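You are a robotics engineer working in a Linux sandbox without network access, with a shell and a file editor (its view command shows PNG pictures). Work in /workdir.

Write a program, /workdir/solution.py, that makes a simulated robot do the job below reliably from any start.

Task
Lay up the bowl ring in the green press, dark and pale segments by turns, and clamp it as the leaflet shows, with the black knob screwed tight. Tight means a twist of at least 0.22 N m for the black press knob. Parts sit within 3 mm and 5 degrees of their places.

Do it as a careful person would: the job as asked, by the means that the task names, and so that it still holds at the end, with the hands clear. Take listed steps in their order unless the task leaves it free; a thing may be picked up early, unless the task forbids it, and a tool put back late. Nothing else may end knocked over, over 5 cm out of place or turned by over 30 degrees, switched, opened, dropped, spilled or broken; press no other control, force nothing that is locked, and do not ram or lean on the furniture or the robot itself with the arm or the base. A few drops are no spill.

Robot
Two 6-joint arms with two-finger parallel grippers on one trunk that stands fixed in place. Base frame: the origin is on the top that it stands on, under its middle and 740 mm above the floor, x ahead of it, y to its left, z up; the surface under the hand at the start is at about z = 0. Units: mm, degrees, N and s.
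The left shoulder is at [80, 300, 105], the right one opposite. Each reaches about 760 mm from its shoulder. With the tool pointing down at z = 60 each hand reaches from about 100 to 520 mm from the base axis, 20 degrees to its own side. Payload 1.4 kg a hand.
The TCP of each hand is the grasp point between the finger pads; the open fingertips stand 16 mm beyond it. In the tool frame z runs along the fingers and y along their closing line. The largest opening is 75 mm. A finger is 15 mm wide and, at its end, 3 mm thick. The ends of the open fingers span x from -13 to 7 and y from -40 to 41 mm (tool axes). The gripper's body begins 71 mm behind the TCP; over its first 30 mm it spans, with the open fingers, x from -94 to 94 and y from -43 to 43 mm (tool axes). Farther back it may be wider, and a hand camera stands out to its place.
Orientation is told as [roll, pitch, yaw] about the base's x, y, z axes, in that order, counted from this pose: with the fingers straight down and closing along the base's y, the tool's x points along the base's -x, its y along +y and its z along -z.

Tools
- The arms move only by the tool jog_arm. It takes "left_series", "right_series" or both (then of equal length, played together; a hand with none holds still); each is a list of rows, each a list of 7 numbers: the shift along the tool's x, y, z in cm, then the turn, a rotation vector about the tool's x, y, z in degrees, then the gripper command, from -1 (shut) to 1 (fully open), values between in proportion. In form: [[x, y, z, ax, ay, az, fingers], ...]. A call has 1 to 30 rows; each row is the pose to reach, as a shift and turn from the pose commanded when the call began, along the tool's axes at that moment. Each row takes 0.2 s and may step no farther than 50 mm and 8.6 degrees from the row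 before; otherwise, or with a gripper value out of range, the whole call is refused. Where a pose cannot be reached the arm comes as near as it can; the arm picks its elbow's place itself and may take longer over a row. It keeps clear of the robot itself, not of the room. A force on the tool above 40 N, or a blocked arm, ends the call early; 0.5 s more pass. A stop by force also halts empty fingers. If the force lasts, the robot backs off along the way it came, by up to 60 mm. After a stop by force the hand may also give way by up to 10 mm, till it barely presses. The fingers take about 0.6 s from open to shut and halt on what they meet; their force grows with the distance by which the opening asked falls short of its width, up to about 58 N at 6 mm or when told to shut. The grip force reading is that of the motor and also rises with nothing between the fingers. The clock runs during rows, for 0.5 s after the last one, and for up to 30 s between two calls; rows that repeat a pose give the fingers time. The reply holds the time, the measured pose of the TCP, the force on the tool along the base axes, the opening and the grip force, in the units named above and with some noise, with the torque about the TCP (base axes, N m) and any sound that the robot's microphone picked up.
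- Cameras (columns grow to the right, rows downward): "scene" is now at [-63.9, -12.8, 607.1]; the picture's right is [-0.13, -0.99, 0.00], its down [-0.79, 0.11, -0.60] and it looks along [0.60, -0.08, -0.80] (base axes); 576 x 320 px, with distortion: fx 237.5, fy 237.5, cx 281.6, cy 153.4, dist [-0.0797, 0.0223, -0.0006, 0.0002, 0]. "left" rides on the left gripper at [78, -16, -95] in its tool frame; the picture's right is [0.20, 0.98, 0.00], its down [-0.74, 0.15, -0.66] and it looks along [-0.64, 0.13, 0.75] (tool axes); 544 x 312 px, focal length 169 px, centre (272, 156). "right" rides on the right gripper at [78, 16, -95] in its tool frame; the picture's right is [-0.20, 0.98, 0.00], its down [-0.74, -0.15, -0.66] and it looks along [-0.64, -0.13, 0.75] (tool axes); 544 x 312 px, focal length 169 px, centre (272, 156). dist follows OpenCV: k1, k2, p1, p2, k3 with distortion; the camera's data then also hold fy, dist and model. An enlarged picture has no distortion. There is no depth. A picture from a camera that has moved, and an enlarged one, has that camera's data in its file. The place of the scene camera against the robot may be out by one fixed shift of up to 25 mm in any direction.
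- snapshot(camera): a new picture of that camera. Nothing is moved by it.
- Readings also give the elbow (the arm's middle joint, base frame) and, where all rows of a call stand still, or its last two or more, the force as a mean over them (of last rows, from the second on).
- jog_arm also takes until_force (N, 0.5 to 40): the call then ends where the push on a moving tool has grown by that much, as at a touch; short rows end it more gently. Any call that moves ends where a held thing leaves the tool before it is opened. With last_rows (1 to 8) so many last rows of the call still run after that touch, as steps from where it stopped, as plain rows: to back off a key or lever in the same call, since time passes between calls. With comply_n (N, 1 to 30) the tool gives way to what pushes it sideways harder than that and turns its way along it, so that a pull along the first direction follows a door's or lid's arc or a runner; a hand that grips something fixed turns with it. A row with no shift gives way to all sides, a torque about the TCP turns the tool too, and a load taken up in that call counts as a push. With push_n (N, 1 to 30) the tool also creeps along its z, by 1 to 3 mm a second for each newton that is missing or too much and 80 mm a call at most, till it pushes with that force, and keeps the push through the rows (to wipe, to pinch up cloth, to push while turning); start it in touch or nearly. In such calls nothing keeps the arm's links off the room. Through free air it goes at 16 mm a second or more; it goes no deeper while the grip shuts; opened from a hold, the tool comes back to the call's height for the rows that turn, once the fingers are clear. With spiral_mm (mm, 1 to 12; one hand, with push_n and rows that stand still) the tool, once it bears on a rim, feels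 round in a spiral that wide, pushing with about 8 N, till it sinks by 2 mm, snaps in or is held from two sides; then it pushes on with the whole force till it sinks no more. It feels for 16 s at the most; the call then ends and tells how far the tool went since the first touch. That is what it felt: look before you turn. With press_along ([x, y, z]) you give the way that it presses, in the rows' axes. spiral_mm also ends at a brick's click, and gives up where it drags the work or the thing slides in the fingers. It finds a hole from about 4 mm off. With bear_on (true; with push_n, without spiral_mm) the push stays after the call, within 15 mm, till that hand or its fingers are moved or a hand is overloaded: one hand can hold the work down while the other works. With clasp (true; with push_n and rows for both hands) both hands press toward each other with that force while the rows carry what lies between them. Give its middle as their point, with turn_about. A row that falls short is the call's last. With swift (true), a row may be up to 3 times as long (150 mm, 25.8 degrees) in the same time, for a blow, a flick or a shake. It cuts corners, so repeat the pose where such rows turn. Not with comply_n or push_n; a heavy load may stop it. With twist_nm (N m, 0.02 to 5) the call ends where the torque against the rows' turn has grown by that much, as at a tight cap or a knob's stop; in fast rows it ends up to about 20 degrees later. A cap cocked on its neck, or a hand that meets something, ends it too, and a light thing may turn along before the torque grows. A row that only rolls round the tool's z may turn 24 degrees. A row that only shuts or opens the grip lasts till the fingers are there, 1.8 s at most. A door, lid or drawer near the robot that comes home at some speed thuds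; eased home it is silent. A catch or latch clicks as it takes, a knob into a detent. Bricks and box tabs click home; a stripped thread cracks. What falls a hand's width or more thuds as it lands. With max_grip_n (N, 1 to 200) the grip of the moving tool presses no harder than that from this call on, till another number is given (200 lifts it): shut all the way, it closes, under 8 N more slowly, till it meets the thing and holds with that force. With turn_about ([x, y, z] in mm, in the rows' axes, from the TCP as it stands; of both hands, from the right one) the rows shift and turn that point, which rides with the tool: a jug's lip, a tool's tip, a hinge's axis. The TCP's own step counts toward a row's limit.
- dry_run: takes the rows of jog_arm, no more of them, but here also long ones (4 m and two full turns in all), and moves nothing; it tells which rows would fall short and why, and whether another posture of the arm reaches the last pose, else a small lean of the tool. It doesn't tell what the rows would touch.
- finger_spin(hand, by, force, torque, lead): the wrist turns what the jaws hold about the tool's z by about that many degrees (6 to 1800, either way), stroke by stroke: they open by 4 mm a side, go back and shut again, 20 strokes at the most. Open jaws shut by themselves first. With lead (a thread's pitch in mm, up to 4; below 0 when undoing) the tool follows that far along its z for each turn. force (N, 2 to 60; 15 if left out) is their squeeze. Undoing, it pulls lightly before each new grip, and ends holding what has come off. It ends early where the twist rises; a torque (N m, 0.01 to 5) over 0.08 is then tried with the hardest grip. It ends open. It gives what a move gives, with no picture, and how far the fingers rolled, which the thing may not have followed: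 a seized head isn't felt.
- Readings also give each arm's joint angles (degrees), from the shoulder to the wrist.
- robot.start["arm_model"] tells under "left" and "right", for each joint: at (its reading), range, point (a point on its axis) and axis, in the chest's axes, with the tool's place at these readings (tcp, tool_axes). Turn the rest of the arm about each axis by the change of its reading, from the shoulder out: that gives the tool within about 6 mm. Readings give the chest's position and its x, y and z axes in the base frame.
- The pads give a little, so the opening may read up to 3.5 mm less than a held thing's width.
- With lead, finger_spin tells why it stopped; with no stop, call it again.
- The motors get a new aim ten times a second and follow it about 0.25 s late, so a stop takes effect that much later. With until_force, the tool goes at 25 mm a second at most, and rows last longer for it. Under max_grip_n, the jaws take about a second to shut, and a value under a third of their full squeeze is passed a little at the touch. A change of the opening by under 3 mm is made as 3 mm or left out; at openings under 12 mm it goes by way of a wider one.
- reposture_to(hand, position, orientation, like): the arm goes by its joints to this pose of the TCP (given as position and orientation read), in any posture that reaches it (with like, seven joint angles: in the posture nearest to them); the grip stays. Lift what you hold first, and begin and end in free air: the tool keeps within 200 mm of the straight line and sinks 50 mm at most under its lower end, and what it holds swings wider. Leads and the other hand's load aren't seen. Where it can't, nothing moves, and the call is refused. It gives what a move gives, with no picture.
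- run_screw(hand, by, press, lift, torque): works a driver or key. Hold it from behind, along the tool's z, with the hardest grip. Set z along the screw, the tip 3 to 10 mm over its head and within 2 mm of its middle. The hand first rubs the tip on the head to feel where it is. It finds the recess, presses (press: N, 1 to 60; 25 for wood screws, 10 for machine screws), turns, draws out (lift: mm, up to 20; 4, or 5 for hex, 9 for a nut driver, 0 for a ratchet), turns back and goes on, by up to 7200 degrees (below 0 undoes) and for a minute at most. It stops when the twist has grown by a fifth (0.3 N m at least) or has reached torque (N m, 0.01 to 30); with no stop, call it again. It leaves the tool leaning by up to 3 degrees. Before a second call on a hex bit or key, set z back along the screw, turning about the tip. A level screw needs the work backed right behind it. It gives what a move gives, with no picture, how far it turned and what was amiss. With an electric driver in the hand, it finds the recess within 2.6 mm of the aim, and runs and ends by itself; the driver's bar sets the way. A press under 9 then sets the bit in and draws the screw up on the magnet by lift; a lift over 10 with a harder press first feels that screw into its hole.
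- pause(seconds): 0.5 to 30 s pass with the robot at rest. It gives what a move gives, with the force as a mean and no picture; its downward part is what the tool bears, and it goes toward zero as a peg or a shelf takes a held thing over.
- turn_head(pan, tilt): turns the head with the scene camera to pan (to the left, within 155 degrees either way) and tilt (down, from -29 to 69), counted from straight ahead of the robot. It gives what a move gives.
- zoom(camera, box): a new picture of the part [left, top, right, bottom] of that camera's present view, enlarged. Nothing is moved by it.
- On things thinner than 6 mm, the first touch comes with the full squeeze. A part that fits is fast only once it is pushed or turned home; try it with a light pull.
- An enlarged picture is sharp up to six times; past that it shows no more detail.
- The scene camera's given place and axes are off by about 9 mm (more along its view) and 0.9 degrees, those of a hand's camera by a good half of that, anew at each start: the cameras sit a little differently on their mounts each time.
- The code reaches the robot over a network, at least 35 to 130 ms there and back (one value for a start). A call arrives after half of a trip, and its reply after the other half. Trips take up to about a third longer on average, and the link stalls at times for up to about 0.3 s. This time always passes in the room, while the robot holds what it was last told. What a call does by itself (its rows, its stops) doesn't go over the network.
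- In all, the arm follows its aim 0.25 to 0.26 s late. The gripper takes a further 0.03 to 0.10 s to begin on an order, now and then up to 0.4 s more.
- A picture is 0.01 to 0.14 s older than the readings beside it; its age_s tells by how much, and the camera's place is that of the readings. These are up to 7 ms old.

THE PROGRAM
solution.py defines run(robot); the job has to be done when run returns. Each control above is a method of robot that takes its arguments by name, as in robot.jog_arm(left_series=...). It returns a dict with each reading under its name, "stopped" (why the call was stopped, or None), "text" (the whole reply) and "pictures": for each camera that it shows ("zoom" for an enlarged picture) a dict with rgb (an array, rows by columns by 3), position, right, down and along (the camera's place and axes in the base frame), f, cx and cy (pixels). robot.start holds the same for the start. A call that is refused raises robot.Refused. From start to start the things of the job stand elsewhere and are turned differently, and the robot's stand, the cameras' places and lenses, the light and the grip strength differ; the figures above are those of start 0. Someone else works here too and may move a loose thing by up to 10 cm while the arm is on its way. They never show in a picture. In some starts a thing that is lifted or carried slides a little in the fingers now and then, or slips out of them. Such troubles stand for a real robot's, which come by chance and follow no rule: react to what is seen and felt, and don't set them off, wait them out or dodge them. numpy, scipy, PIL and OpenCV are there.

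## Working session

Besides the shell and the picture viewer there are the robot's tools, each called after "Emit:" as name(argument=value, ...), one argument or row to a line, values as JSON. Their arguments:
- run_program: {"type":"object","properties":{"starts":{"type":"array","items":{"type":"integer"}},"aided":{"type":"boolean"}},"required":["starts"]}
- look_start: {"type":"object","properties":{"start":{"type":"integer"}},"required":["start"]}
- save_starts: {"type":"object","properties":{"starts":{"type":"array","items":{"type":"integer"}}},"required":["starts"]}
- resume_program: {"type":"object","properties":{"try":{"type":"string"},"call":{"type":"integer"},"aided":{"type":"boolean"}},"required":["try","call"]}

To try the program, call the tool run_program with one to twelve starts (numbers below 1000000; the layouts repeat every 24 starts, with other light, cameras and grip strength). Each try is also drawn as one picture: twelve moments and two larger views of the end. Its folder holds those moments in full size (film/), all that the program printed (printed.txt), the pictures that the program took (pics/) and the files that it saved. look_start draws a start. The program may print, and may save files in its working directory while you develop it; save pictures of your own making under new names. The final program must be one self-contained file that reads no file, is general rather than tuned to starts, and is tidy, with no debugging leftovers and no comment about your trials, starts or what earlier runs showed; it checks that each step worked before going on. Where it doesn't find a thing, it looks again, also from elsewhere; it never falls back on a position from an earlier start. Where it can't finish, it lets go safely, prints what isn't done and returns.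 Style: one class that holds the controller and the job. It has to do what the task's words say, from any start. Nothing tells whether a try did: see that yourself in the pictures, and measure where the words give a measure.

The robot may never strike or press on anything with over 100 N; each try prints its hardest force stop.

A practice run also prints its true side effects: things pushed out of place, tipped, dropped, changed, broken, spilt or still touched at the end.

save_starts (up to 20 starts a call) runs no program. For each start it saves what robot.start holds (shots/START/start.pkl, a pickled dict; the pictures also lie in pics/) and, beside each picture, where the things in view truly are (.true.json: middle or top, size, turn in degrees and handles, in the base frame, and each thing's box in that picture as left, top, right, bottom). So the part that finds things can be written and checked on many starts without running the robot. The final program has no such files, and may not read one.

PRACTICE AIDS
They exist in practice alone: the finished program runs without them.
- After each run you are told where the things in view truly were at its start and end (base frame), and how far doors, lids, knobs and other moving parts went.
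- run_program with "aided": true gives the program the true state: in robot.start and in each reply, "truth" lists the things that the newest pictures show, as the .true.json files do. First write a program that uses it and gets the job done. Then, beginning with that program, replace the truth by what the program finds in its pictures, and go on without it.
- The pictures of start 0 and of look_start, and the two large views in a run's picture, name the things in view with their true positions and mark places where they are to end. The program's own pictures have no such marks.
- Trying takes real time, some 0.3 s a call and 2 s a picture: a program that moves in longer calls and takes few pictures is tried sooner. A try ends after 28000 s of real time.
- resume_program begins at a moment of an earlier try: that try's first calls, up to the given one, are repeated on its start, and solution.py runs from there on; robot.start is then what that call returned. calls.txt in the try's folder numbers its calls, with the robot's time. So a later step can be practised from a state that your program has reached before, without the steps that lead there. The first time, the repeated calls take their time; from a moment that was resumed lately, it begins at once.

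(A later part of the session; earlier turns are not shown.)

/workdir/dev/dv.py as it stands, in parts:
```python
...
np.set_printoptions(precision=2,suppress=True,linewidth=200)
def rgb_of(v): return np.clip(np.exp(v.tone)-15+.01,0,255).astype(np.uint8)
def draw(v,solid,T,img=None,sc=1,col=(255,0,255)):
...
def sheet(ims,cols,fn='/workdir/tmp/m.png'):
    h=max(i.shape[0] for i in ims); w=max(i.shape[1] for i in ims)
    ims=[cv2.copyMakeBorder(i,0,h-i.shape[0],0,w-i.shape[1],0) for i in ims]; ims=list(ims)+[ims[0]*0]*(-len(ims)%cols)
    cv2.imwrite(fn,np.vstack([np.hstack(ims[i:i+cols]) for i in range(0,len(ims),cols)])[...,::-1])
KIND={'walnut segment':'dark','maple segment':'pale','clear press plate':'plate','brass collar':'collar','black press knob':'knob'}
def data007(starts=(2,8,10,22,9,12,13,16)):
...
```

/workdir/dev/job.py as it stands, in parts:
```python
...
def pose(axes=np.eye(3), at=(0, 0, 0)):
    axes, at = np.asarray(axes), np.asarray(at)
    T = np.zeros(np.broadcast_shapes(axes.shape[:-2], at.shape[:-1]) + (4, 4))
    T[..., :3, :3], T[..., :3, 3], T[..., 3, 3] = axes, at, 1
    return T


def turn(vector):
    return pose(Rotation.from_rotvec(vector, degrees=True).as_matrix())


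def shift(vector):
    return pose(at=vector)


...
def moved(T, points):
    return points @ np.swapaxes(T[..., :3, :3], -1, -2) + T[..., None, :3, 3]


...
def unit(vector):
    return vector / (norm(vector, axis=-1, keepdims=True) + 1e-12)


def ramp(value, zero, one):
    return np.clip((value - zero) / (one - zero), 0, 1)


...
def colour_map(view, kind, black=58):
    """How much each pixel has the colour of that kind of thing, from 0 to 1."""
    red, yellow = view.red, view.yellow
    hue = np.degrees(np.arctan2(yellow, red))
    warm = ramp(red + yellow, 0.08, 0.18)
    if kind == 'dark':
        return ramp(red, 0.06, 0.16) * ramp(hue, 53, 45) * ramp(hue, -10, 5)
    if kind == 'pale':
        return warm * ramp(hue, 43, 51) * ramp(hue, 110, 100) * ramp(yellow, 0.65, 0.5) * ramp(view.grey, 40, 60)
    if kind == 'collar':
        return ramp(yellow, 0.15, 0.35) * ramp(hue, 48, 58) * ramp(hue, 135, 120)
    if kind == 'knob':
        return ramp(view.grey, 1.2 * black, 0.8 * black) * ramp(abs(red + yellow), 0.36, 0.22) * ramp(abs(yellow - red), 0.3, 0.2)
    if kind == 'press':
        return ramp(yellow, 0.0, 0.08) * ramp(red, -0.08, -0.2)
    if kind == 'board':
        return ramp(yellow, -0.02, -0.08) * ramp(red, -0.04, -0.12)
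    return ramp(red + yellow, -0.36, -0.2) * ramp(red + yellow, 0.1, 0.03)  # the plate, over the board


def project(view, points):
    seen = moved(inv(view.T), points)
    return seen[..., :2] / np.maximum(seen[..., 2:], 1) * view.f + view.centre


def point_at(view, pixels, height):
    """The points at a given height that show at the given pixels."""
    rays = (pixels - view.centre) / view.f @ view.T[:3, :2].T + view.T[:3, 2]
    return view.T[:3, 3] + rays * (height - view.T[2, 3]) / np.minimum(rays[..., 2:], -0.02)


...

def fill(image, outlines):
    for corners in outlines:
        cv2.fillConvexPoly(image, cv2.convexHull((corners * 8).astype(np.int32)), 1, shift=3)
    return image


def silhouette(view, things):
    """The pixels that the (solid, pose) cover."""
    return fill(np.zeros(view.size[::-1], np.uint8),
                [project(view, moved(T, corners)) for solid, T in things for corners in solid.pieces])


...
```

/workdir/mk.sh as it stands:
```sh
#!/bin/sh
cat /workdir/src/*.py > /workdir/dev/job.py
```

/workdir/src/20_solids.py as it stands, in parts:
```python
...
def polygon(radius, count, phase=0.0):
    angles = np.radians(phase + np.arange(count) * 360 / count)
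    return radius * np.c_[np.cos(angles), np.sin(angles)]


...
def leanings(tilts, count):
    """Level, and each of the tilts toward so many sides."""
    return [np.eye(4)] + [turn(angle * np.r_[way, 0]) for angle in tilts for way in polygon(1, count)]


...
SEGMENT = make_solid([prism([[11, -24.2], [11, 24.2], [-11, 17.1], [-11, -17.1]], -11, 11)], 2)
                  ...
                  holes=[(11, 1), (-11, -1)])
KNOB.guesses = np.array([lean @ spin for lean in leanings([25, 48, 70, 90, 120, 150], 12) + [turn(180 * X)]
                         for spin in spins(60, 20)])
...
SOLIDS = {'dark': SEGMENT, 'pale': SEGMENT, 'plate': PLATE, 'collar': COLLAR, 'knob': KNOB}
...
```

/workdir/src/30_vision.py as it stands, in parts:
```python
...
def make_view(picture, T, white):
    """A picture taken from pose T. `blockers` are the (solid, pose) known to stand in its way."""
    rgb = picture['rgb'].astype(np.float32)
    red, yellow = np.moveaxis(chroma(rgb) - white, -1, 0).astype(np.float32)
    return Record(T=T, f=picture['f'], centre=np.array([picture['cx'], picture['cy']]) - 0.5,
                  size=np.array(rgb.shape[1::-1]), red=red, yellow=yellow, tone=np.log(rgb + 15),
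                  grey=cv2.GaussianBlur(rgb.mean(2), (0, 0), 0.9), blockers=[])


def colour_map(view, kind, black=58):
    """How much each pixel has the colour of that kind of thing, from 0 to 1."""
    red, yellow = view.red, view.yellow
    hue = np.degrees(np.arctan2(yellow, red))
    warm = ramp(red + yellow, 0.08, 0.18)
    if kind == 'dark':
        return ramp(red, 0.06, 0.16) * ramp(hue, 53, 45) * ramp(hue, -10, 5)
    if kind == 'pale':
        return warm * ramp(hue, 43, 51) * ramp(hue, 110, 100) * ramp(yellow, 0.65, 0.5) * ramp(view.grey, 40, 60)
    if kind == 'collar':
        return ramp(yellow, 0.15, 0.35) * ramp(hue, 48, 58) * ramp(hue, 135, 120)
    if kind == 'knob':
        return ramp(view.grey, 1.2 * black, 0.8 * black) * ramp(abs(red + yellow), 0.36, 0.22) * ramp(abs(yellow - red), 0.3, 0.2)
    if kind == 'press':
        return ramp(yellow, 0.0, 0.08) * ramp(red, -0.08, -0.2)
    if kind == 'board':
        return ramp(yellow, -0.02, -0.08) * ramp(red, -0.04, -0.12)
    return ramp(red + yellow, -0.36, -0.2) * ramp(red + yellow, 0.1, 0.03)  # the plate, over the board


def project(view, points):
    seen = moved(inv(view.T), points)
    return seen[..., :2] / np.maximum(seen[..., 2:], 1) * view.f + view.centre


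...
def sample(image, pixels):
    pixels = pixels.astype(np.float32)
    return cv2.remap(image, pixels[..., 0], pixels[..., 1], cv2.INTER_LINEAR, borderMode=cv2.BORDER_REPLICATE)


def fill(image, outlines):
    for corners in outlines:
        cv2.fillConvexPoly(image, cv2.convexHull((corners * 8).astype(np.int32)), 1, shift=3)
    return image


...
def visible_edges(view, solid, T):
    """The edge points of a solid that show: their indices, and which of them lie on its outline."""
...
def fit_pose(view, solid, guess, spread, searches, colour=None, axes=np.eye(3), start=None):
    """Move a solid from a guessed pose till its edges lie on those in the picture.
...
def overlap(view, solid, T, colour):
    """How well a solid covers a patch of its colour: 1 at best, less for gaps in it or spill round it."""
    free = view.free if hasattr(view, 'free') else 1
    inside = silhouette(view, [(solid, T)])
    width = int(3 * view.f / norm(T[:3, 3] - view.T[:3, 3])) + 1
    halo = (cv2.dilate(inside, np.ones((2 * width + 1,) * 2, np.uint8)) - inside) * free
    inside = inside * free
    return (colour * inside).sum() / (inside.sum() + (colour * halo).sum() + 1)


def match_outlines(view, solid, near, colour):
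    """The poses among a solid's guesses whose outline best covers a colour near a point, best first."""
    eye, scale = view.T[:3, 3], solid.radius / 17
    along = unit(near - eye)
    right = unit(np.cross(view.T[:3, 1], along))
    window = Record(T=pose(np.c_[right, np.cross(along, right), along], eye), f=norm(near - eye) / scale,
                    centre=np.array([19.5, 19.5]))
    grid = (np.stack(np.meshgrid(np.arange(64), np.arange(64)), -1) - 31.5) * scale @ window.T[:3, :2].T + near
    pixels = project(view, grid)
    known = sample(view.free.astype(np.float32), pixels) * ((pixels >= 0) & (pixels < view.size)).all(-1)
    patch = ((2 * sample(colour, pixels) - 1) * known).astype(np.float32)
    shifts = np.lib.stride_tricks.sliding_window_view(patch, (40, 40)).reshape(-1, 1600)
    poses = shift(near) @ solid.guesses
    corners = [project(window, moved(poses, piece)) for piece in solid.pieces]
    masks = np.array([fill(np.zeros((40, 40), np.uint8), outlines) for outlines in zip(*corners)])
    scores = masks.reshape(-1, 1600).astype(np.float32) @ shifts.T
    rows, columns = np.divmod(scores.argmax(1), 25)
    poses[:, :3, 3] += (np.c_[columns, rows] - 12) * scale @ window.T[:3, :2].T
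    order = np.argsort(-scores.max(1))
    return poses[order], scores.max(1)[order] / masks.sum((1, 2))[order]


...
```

View /workdir/tmp/m.png

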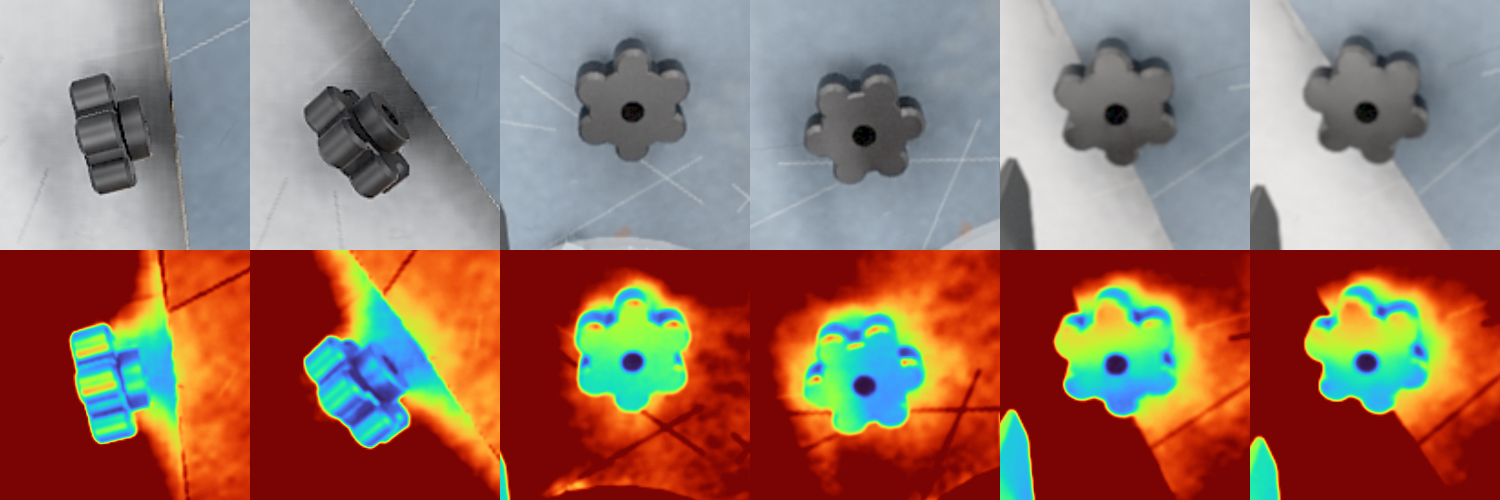

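```bash
cd /workdir; python3 - <<'E'
s=open('src/30_vision.py').read()
s=s.replace('''def colour_map(view, kind, black=58):''','''def colour_map(view, kind):''')
s=s.replace("ramp(view.grey, 1.2 * black, 0.8 * black) *","ramp(view.grey, 100, 55) *")
s=s.replace('''    return Record(T=T, f=picture['f'], centre=np.array([picture['cx'], picture['cy']]) - 0.5,
                  size=np.array(rgb.shape[1::-1]), red=red, yellow=yellow, tone=np.log(rgb + 15),
                  grey=cv2.GaussianBlur(rgb.mean(2), (0, 0), 0.9), blockers=[])''','''    tone = np.log(rgb + 15)
    return Record(T=T, f=picture['f'], centre=np.array([picture['cx'], picture['cy']]) - 0.5, rgb=rgb,
                  size=np.array(rgb.shape[1::-1]), red=red, yellow=yellow, blockers=[],
                  grey=cv2.GaussianBlur(rgb.mean(2), (0, 0), 0.9), free=np.ones(rgb.shape[:2], np.uint8),
                  tone=tone - cv2.GaussianBlur(tone, (0, 0), 6))  # without soft shadows''')
s=s.replace('''    free = view.free if hasattr(view, 'free') else 1
''','').replace("inside) * free","inside) * view.free").replace("inside * free","inside * view.free")
s=s[:s.index('def match_outlines')]+'''def match_guesses(view, solid, near, colour):
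    """A solid's guessed attitudes, each at its best place near a point, in order of how well they match.

    The picture is turned into a 64-cell window that faces the point. Each attitude is drawn in 40
    cells, as its area and as its edges in four directions, and slid over that window.
    """
    eye, cell = view.T[:3, 3], solid.radius / 17
    along = unit(near - eye)
    right = unit(np.cross(view.T[:3, 1], along))
    window = Record(T=pose(np.c_[right, np.cross(along, right), along], eye), f=norm(near - eye) / cell,
                    centre=np.array([19.5, 19.5]), size=np.array([99, 99]), blockers=[])
    grid = (np.stack(np.meshgrid(np.arange(192), np.arange(192)), -1) - 95.5) * cell / 3
    pixels = project(view, near + grid @ window.T[:3, :2].T)
    known = sample(view.free, pixels) * ((pixels >= 0) & (pixels < view.size)).all(-1)
    down, across = np.gradient(cv2.GaussianBlur(sample(view.tone, pixels), (0, 0), 0.8), axis=(0, 1))
    slopes = np.stack([norm(x * down - y * across, axis=2) for x, y in polygon(1, 8)[:4]], -1)
    edges = ramp(slopes.max(2), 0.025, 0.07)[..., None] * (slopes / (slopes.max(2, keepdims=True) + 1e-6)) ** 8
    edges = np.minimum(2.2 * cv2.GaussianBlur(edges * known[..., None], (0, 0), 2.5), 1)
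    patch = np.dstack([edges, (2 * sample(colour, pixels) - 1) * known]).reshape(64, 3, 64, 3, 5).mean((1, 3))
    shifts = np.lib.stride_tricks.sliding_window_view(patch.astype(np.float32), (40, 40, 5)).reshape(625, -1)
    poses = shift(near) @ solid.guesses
    drawn = np.zeros((len(poses), 40, 40, 5), np.float32)
    for T, drawing in zip(poses, drawn):
        index = visible_edges(window, solid, T)[0]
        column, row = np.round(project(window, moved(T, solid.points[index]))).astype(int).clip(0, 39).T
        x, y = (solid.along[index] @ T[:3, :3].T @ window.T[:3, :2]).T
        drawing[row, column, np.round(np.arctan2(y, x) * 4 / np.pi).astype(int) % 4] = 1
        drawing /= drawing.sum()
        drawing[..., 4] = fill(np.zeros((40, 40), np.uint8), [project(window, moved(T, piece)) for piece in solid.pieces])
    drawn[..., 4] *= 0.6 / drawn[..., 4].sum((1, 2)).mean()
    scores = drawn.reshape(len(poses), -1) @ shifts.T
    rows, columns = np.divmod(scores.argmax(1), 25)
    poses[:, :3, 3] += (np.c_[columns, rows] - 12) * cell @ window.T[:3, :2].T
    return poses[np.argsort(-scores.max(1))]


def best_pose(view, kind, near, tries=8):
    """The pose that best explains a part seen near a point, with its `merit` (2 at best)."""
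    solid, colour, best = SOLIDS[kind], colour_map(view, kind), Record(merit=0.0)
    mm, spread = view.f / norm(near - view.T[:3, 3]), [8, 8, 5, 12, 12, 12]
    poses = match_guesses(view, solid, near, colour)
    level = np.flatnonzero(abs(poses[:, 2, :3]).max(1) > 0.999)
    upright = np.flatnonzero(poses[:, 2, 2] > 0.999)
    for i in dict.fromkeys([upright[0], *level[:3], *range(min(tries, len(poses)))]):
        start = fit_pose(view, solid, poses[i], spread, [max(3, 4 * mm)], colour if solid is SEGMENT else None).T
        fit = fit_pose(view, solid, poses[i], spread, [max(3, 2.5 * mm), max(2.5, 1.2 * mm), 2.5], start=start)
        fit.overlap = overlap(view, solid, fit.T, colour)
        fit.merit = 0.7 * fit.overlap + 1.3 * fit.support + 0.04 * (abs(fit.T[2, :3]).max() > 0.99)
        best = max(best, fit, key=lambda result: result.merit)
    return best


'''
open('src/30_vision.py','w').write(s)
s=open('src/20_solids.py').read()
a=s.index("KNOB.guesses"); b=s.index("PLATE = ")
s=s[:a]+'''KNOB.guesses = np.array([lean @ spin for lean in leanings([20], 8) + [turn(180 * X)] for spin in spins(60, 15)]
                        + [heading @ turn(angle * X) @ spin for angle in (38, 55, 72, 90, 115)
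                           for heading in spins(360, 15) for spin in spins(60, 30)])
'''+s[b:]
open('src/20_solids.py','w').write(s)
s=open('dev/dv.py').read().replace("np.clip(np.exp(v.tone)-15+.01,0,255)","v.rgb"); open('dev/dv.py','w').write(s)
E
./mk.sh; cd dev; export OMP_NUM_THREADS=1; python3 t1.py
```

```text
none 12 dark
none 13 collar
none 13 collar
none 13 collar
none 13 collar
none 16 dark
49.944488286972046
dark 38 0 [1.87 1.93 1.94 1.97]
pale 39 0 [1.72 1.81 1.89 1.94]
collar 28 4 [-0.24  1.71  1.76  1.87]
knob 32 0 [1.62 1.68 1.71 1.75]
```

View /workdir/tmp/m.png

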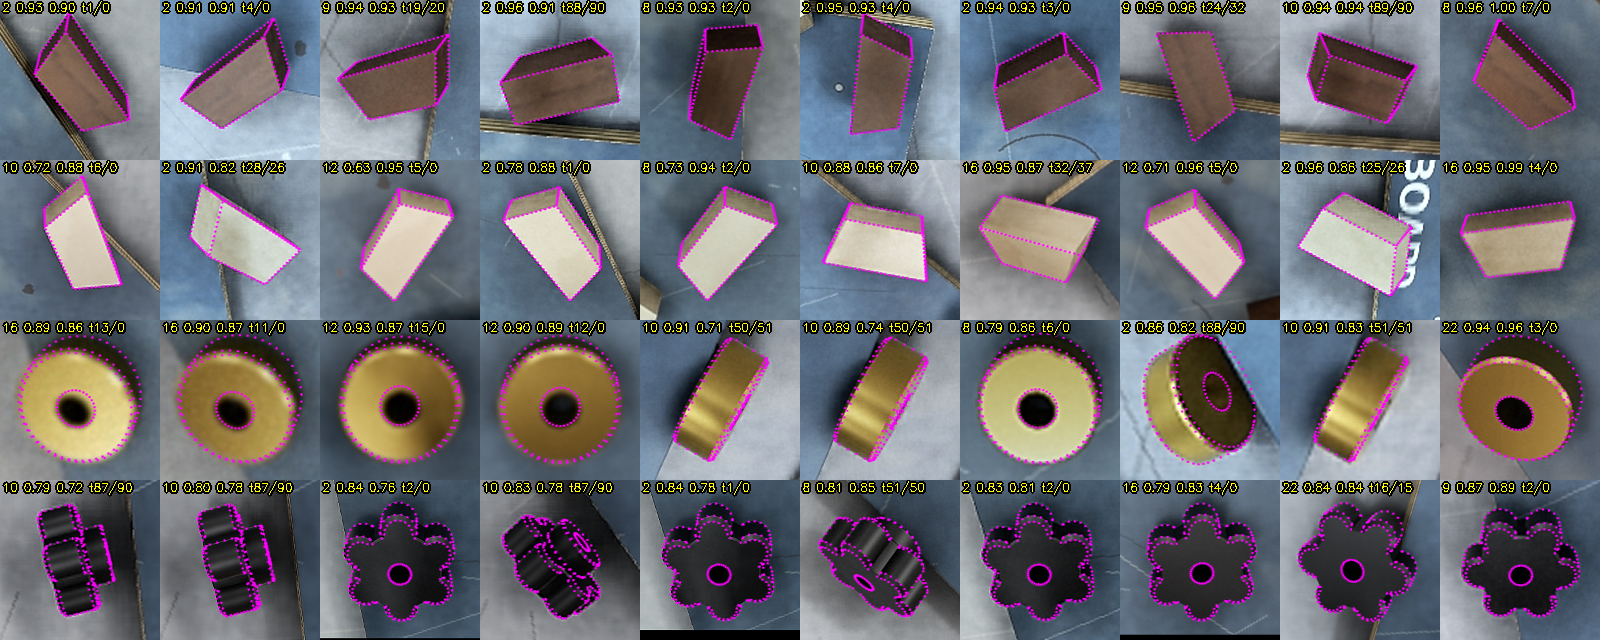

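```bash
cd /workdir/dev; cat > t4.py <<'E'
from dv import *
# colour statistics over 24 starts' scene/hand pictures using truth boxes + fitted silhouettes of 007
import json
px={k:[] for k in('dark','pale','collar','bg')}
for v in data007():
    if v.cam=='scene' or not isinstance(v.tag,dict) or v.tag['name'] not in KIND: continue
    kind=KIND[v.tag['name']]
    if kind not in px: continue
    col=colour_map(v,kind); m=((col>.4)*v.free).astype(np.uint8); m=cv2.morphologyEx(m,cv2.MORPH_OPEN,np.ones((5,5),np.uint8))
    n,lab,st,ce=cv2.connectedComponentsWithStats(m); c=np.array(v.tag['centre']); mm=v.f/norm(c-v.T[:3,3]); dt=cv2.distanceTransform(m,cv2.DIST_L2,3)
    P=[point_at(v,np.argwhere((lab==i)&(dt>.6*dt[lab==i].max())).mean(0)[::-1],c[2]) for i in range(1,n) if st[i,4]>120*mm*mm]; P=[p for p in P if norm(p-c)<45]
    if not P: continue
    f=best_pose(v,kind,min(P,key=lambda p:norm(p-c)),3); s=silhouette(v,[(SOLIDS[kind],f.T)]); F=np.dstack([v.red,v.yellow,v.grey])
    px[kind].append(F[cv2.erode(s,np.ones((5,5),np.uint8))>0][::7]); px['bg'].append(F[(cv2.dilate(s,np.ones((41,41),np.uint8))-cv2.dilate(s,np.ones((9,9),np.uint8)))>0][::17])
pickle.dump(px,open('../tmp/px.pkl','wb'))
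ims=[np.zeros((400,400,3),np.uint8) for _ in range(3)]
for k,c in(('bg',(90,90,90)),('collar',(60,255,60)),('dark',(255,60,60)),('pale',(80,160,255))):
    a=np.vstack(px[k]); a=a[np.random.default_rng(0).permutation(len(a))[:15000]]
    for im,(x,y) in zip(ims,[((a[:,0]+.2)*400,(.8-a[:,1])*400),((a[:,0]+.2)*400,400-a[:,2]*1.5),((a[:,1]-a[:,0]+.4)*400,400-a[:,2]*1.5)]):
        im[y.astype(int).clip(0,399),x.astype(int).clip(0,399)]=c
for im in ims: im[:,::40]|=50
ims[0][::40]|=50; ims[1][25::75]|=50; ims[2][25::75]|=50; ims[0][320]=200; ims[0][:,80]=200; ims[1][:,80]=200; ims[2][:,160]=200
sheet(ims,3)
E
OMP_NUM_THREADS=1 python3 t4.py
```

```text
(no output)
```

View /workdir/tmp/m.png

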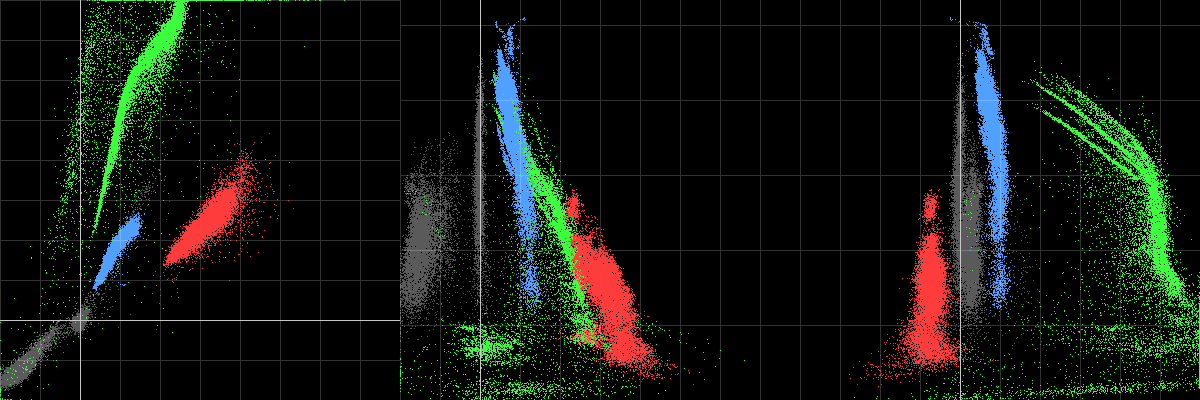

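```bash
cd /workdir
python3 - <<'E'
s=open('src/30_vision.py').read()
a=s.index("    red, yellow = view.red, view.yellow\n"); b=s.index("def project(")
s=s[:a]+'''    red, yellow = view.red, view.yellow
    warmth, gold = yellow + red, yellow - red
    if kind == 'dark':
        return ramp(warmth, 0.1, 0.25) * ramp(gold, 0.01, -0.03)
    if kind == 'pale':
        return ramp(warmth, 0.05, 0.1) * ramp(gold, 0, 0.025) * ramp(gold, 0.17, 0.13) * ramp(yellow, 0.33, 0.27)
    if kind == 'collar':
        return ramp(gold, 0.13, 0.2) * ramp(yellow, 0.12, 0.22) * ramp(warmth, 0.05, 0.2)
    if kind == 'knob':
        return ramp(view.grey, 100, 55) * ramp(abs(warmth), 0.3, 0.18) * ramp(abs(gold), 0.2, 0.1)
    if kind == 'press':
        return ramp(gold, 0.15, 0.3) * ramp(red, -0.05, -0.15)
    if kind == 'board':
        return ramp(warmth, -0.08, -0.2) * ramp(gold, 0.2, 0.12)
    return ramp(warmth, -0.28, -0.16) * ramp(warmth, 0.08, 0.03)  # the plate greys the board's blue


'''+s[b:]
s=s.replace('''def fill(image''','''def from_above(view, image, middle, size, cell, height):
    """An image as a map of the level plane at a given height, and the point that each cell shows."""
    x, y = (np.arange(-half, half + 1, cell) for half in np.broadcast_to(size, 2) / 2)
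    points = np.stack(np.broadcast_arrays(middle[0] + x[:, None], middle[1] + y, height), -1)
    pixels = project(view, points)
    return sample(image.astype(np.float32), pixels) * ((pixels >= 0) & (pixels < view.size)).all(-1), points


def fill(image''')
s=s[:s.index('def best_pose')]+'''def best_pose(view, kind, near, tries=8):
    """The pose that best explains a part seen near a point, with its `merit` (2 at best)."""
    solid, colour, best = SOLIDS[kind], colour_map(view, kind), Record(merit=0.0)
    mm = view.f / norm(near - view.T[:3, 3])
    poses = match_guesses(view, solid, near, colour)
    level = np.flatnonzero(abs(poses[:, 2, :3]).max(1) > 0.999)
    upright = np.flatnonzero(poses[:, 2, 2] > 0.999)
    trials = [(i, 0.7) for i in dict.fromkeys([upright[0], *level[:3]])] + [(i, 12) for i in range(len(poses))[:tries]]
    for i, lean in trials:
        spread = [8, 8, 5, lean, lean, 12]
        start = fit_pose(view, solid, poses[i], spread, [max(3, 4 * mm)], colour if solid is SEGMENT else None).T
        fit = fit_pose(view, solid, poses[i], spread, [max(3, 2.5 * mm), max(2.5, 1.2 * mm), 2.5], start=start)
        fit.overlap = overlap(view, solid, fit.T, colour)
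        fit.merit = 0.7 * fit.overlap + 1.3 * fit.support + 0.06 * (abs(fit.T[2, :3]).max() > 0.999)
        best = max(best, fit, key=lambda result: result.merit)
    return best


'''
open('src/30_vision.py','w').write(s)
E
./mk.sh; cd dev; cat > t5.py <<'E'
from dv import *
ims=[]; 
for s in (2,13,16,22):
    v=next(data007((s,))); 
    tr={t['name']:t for t in v.truth}; c=np.array(tr['bowl ring board']['centre'])
    top=lambda im:from_above(v,im,c,(520,900),2.5,20)[0][::-1,::-1]
    rgb=np.dstack([top(v.rgb[...,i]) for i in range(3)])
    a=np.dstack([top(colour_map(v,k)) for k in('plate','press','board')])*255
    b=np.dstack([top(colour_map(v,k)) for k in('dark','collar','pale')])*255
    k=np.dstack([top(colour_map(v,'knob'))]*3)*255
    ims+=[x.astype(np.uint8) for x in(rgb,a,b,k)]
sheet(ims,4)
E
python3 t5.py
```

```text
Traceback (most recent call last):
  File "/workdir/dev/t5.py", line 5, in <module>
    tr={t['name']:t for t in v.truth}; c=np.array(tr['bowl ring board']['centre'])
                                                  ~~^^^^^^^^^^^^^^^^^^^
KeyError: 'bowl ring board'
```

View /workdir/tmp/m.png

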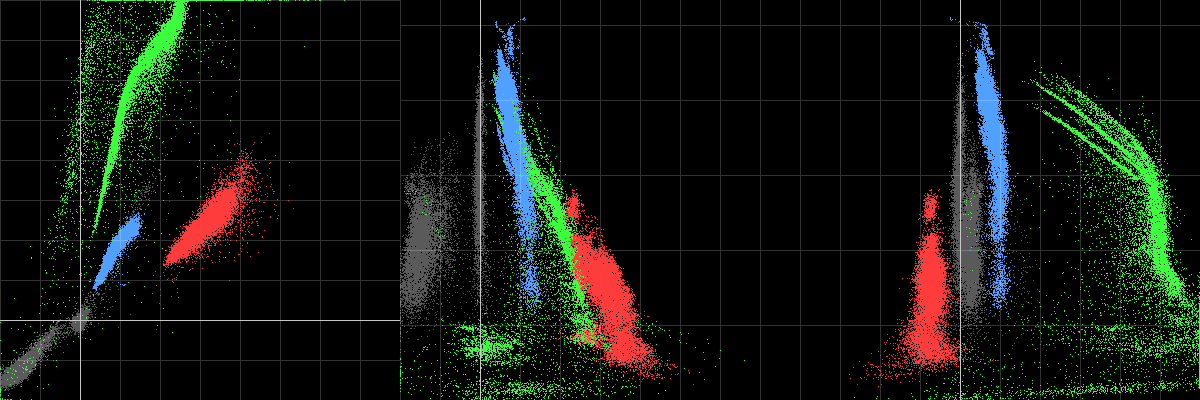

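```bash
cd /workdir/dev; sed -i "s/tr={t.*$/c=np.array([430,130] if s in(2,10,22) else [400,-220])/" t5.py; python3 t5.py
```

```text
(no output)
```

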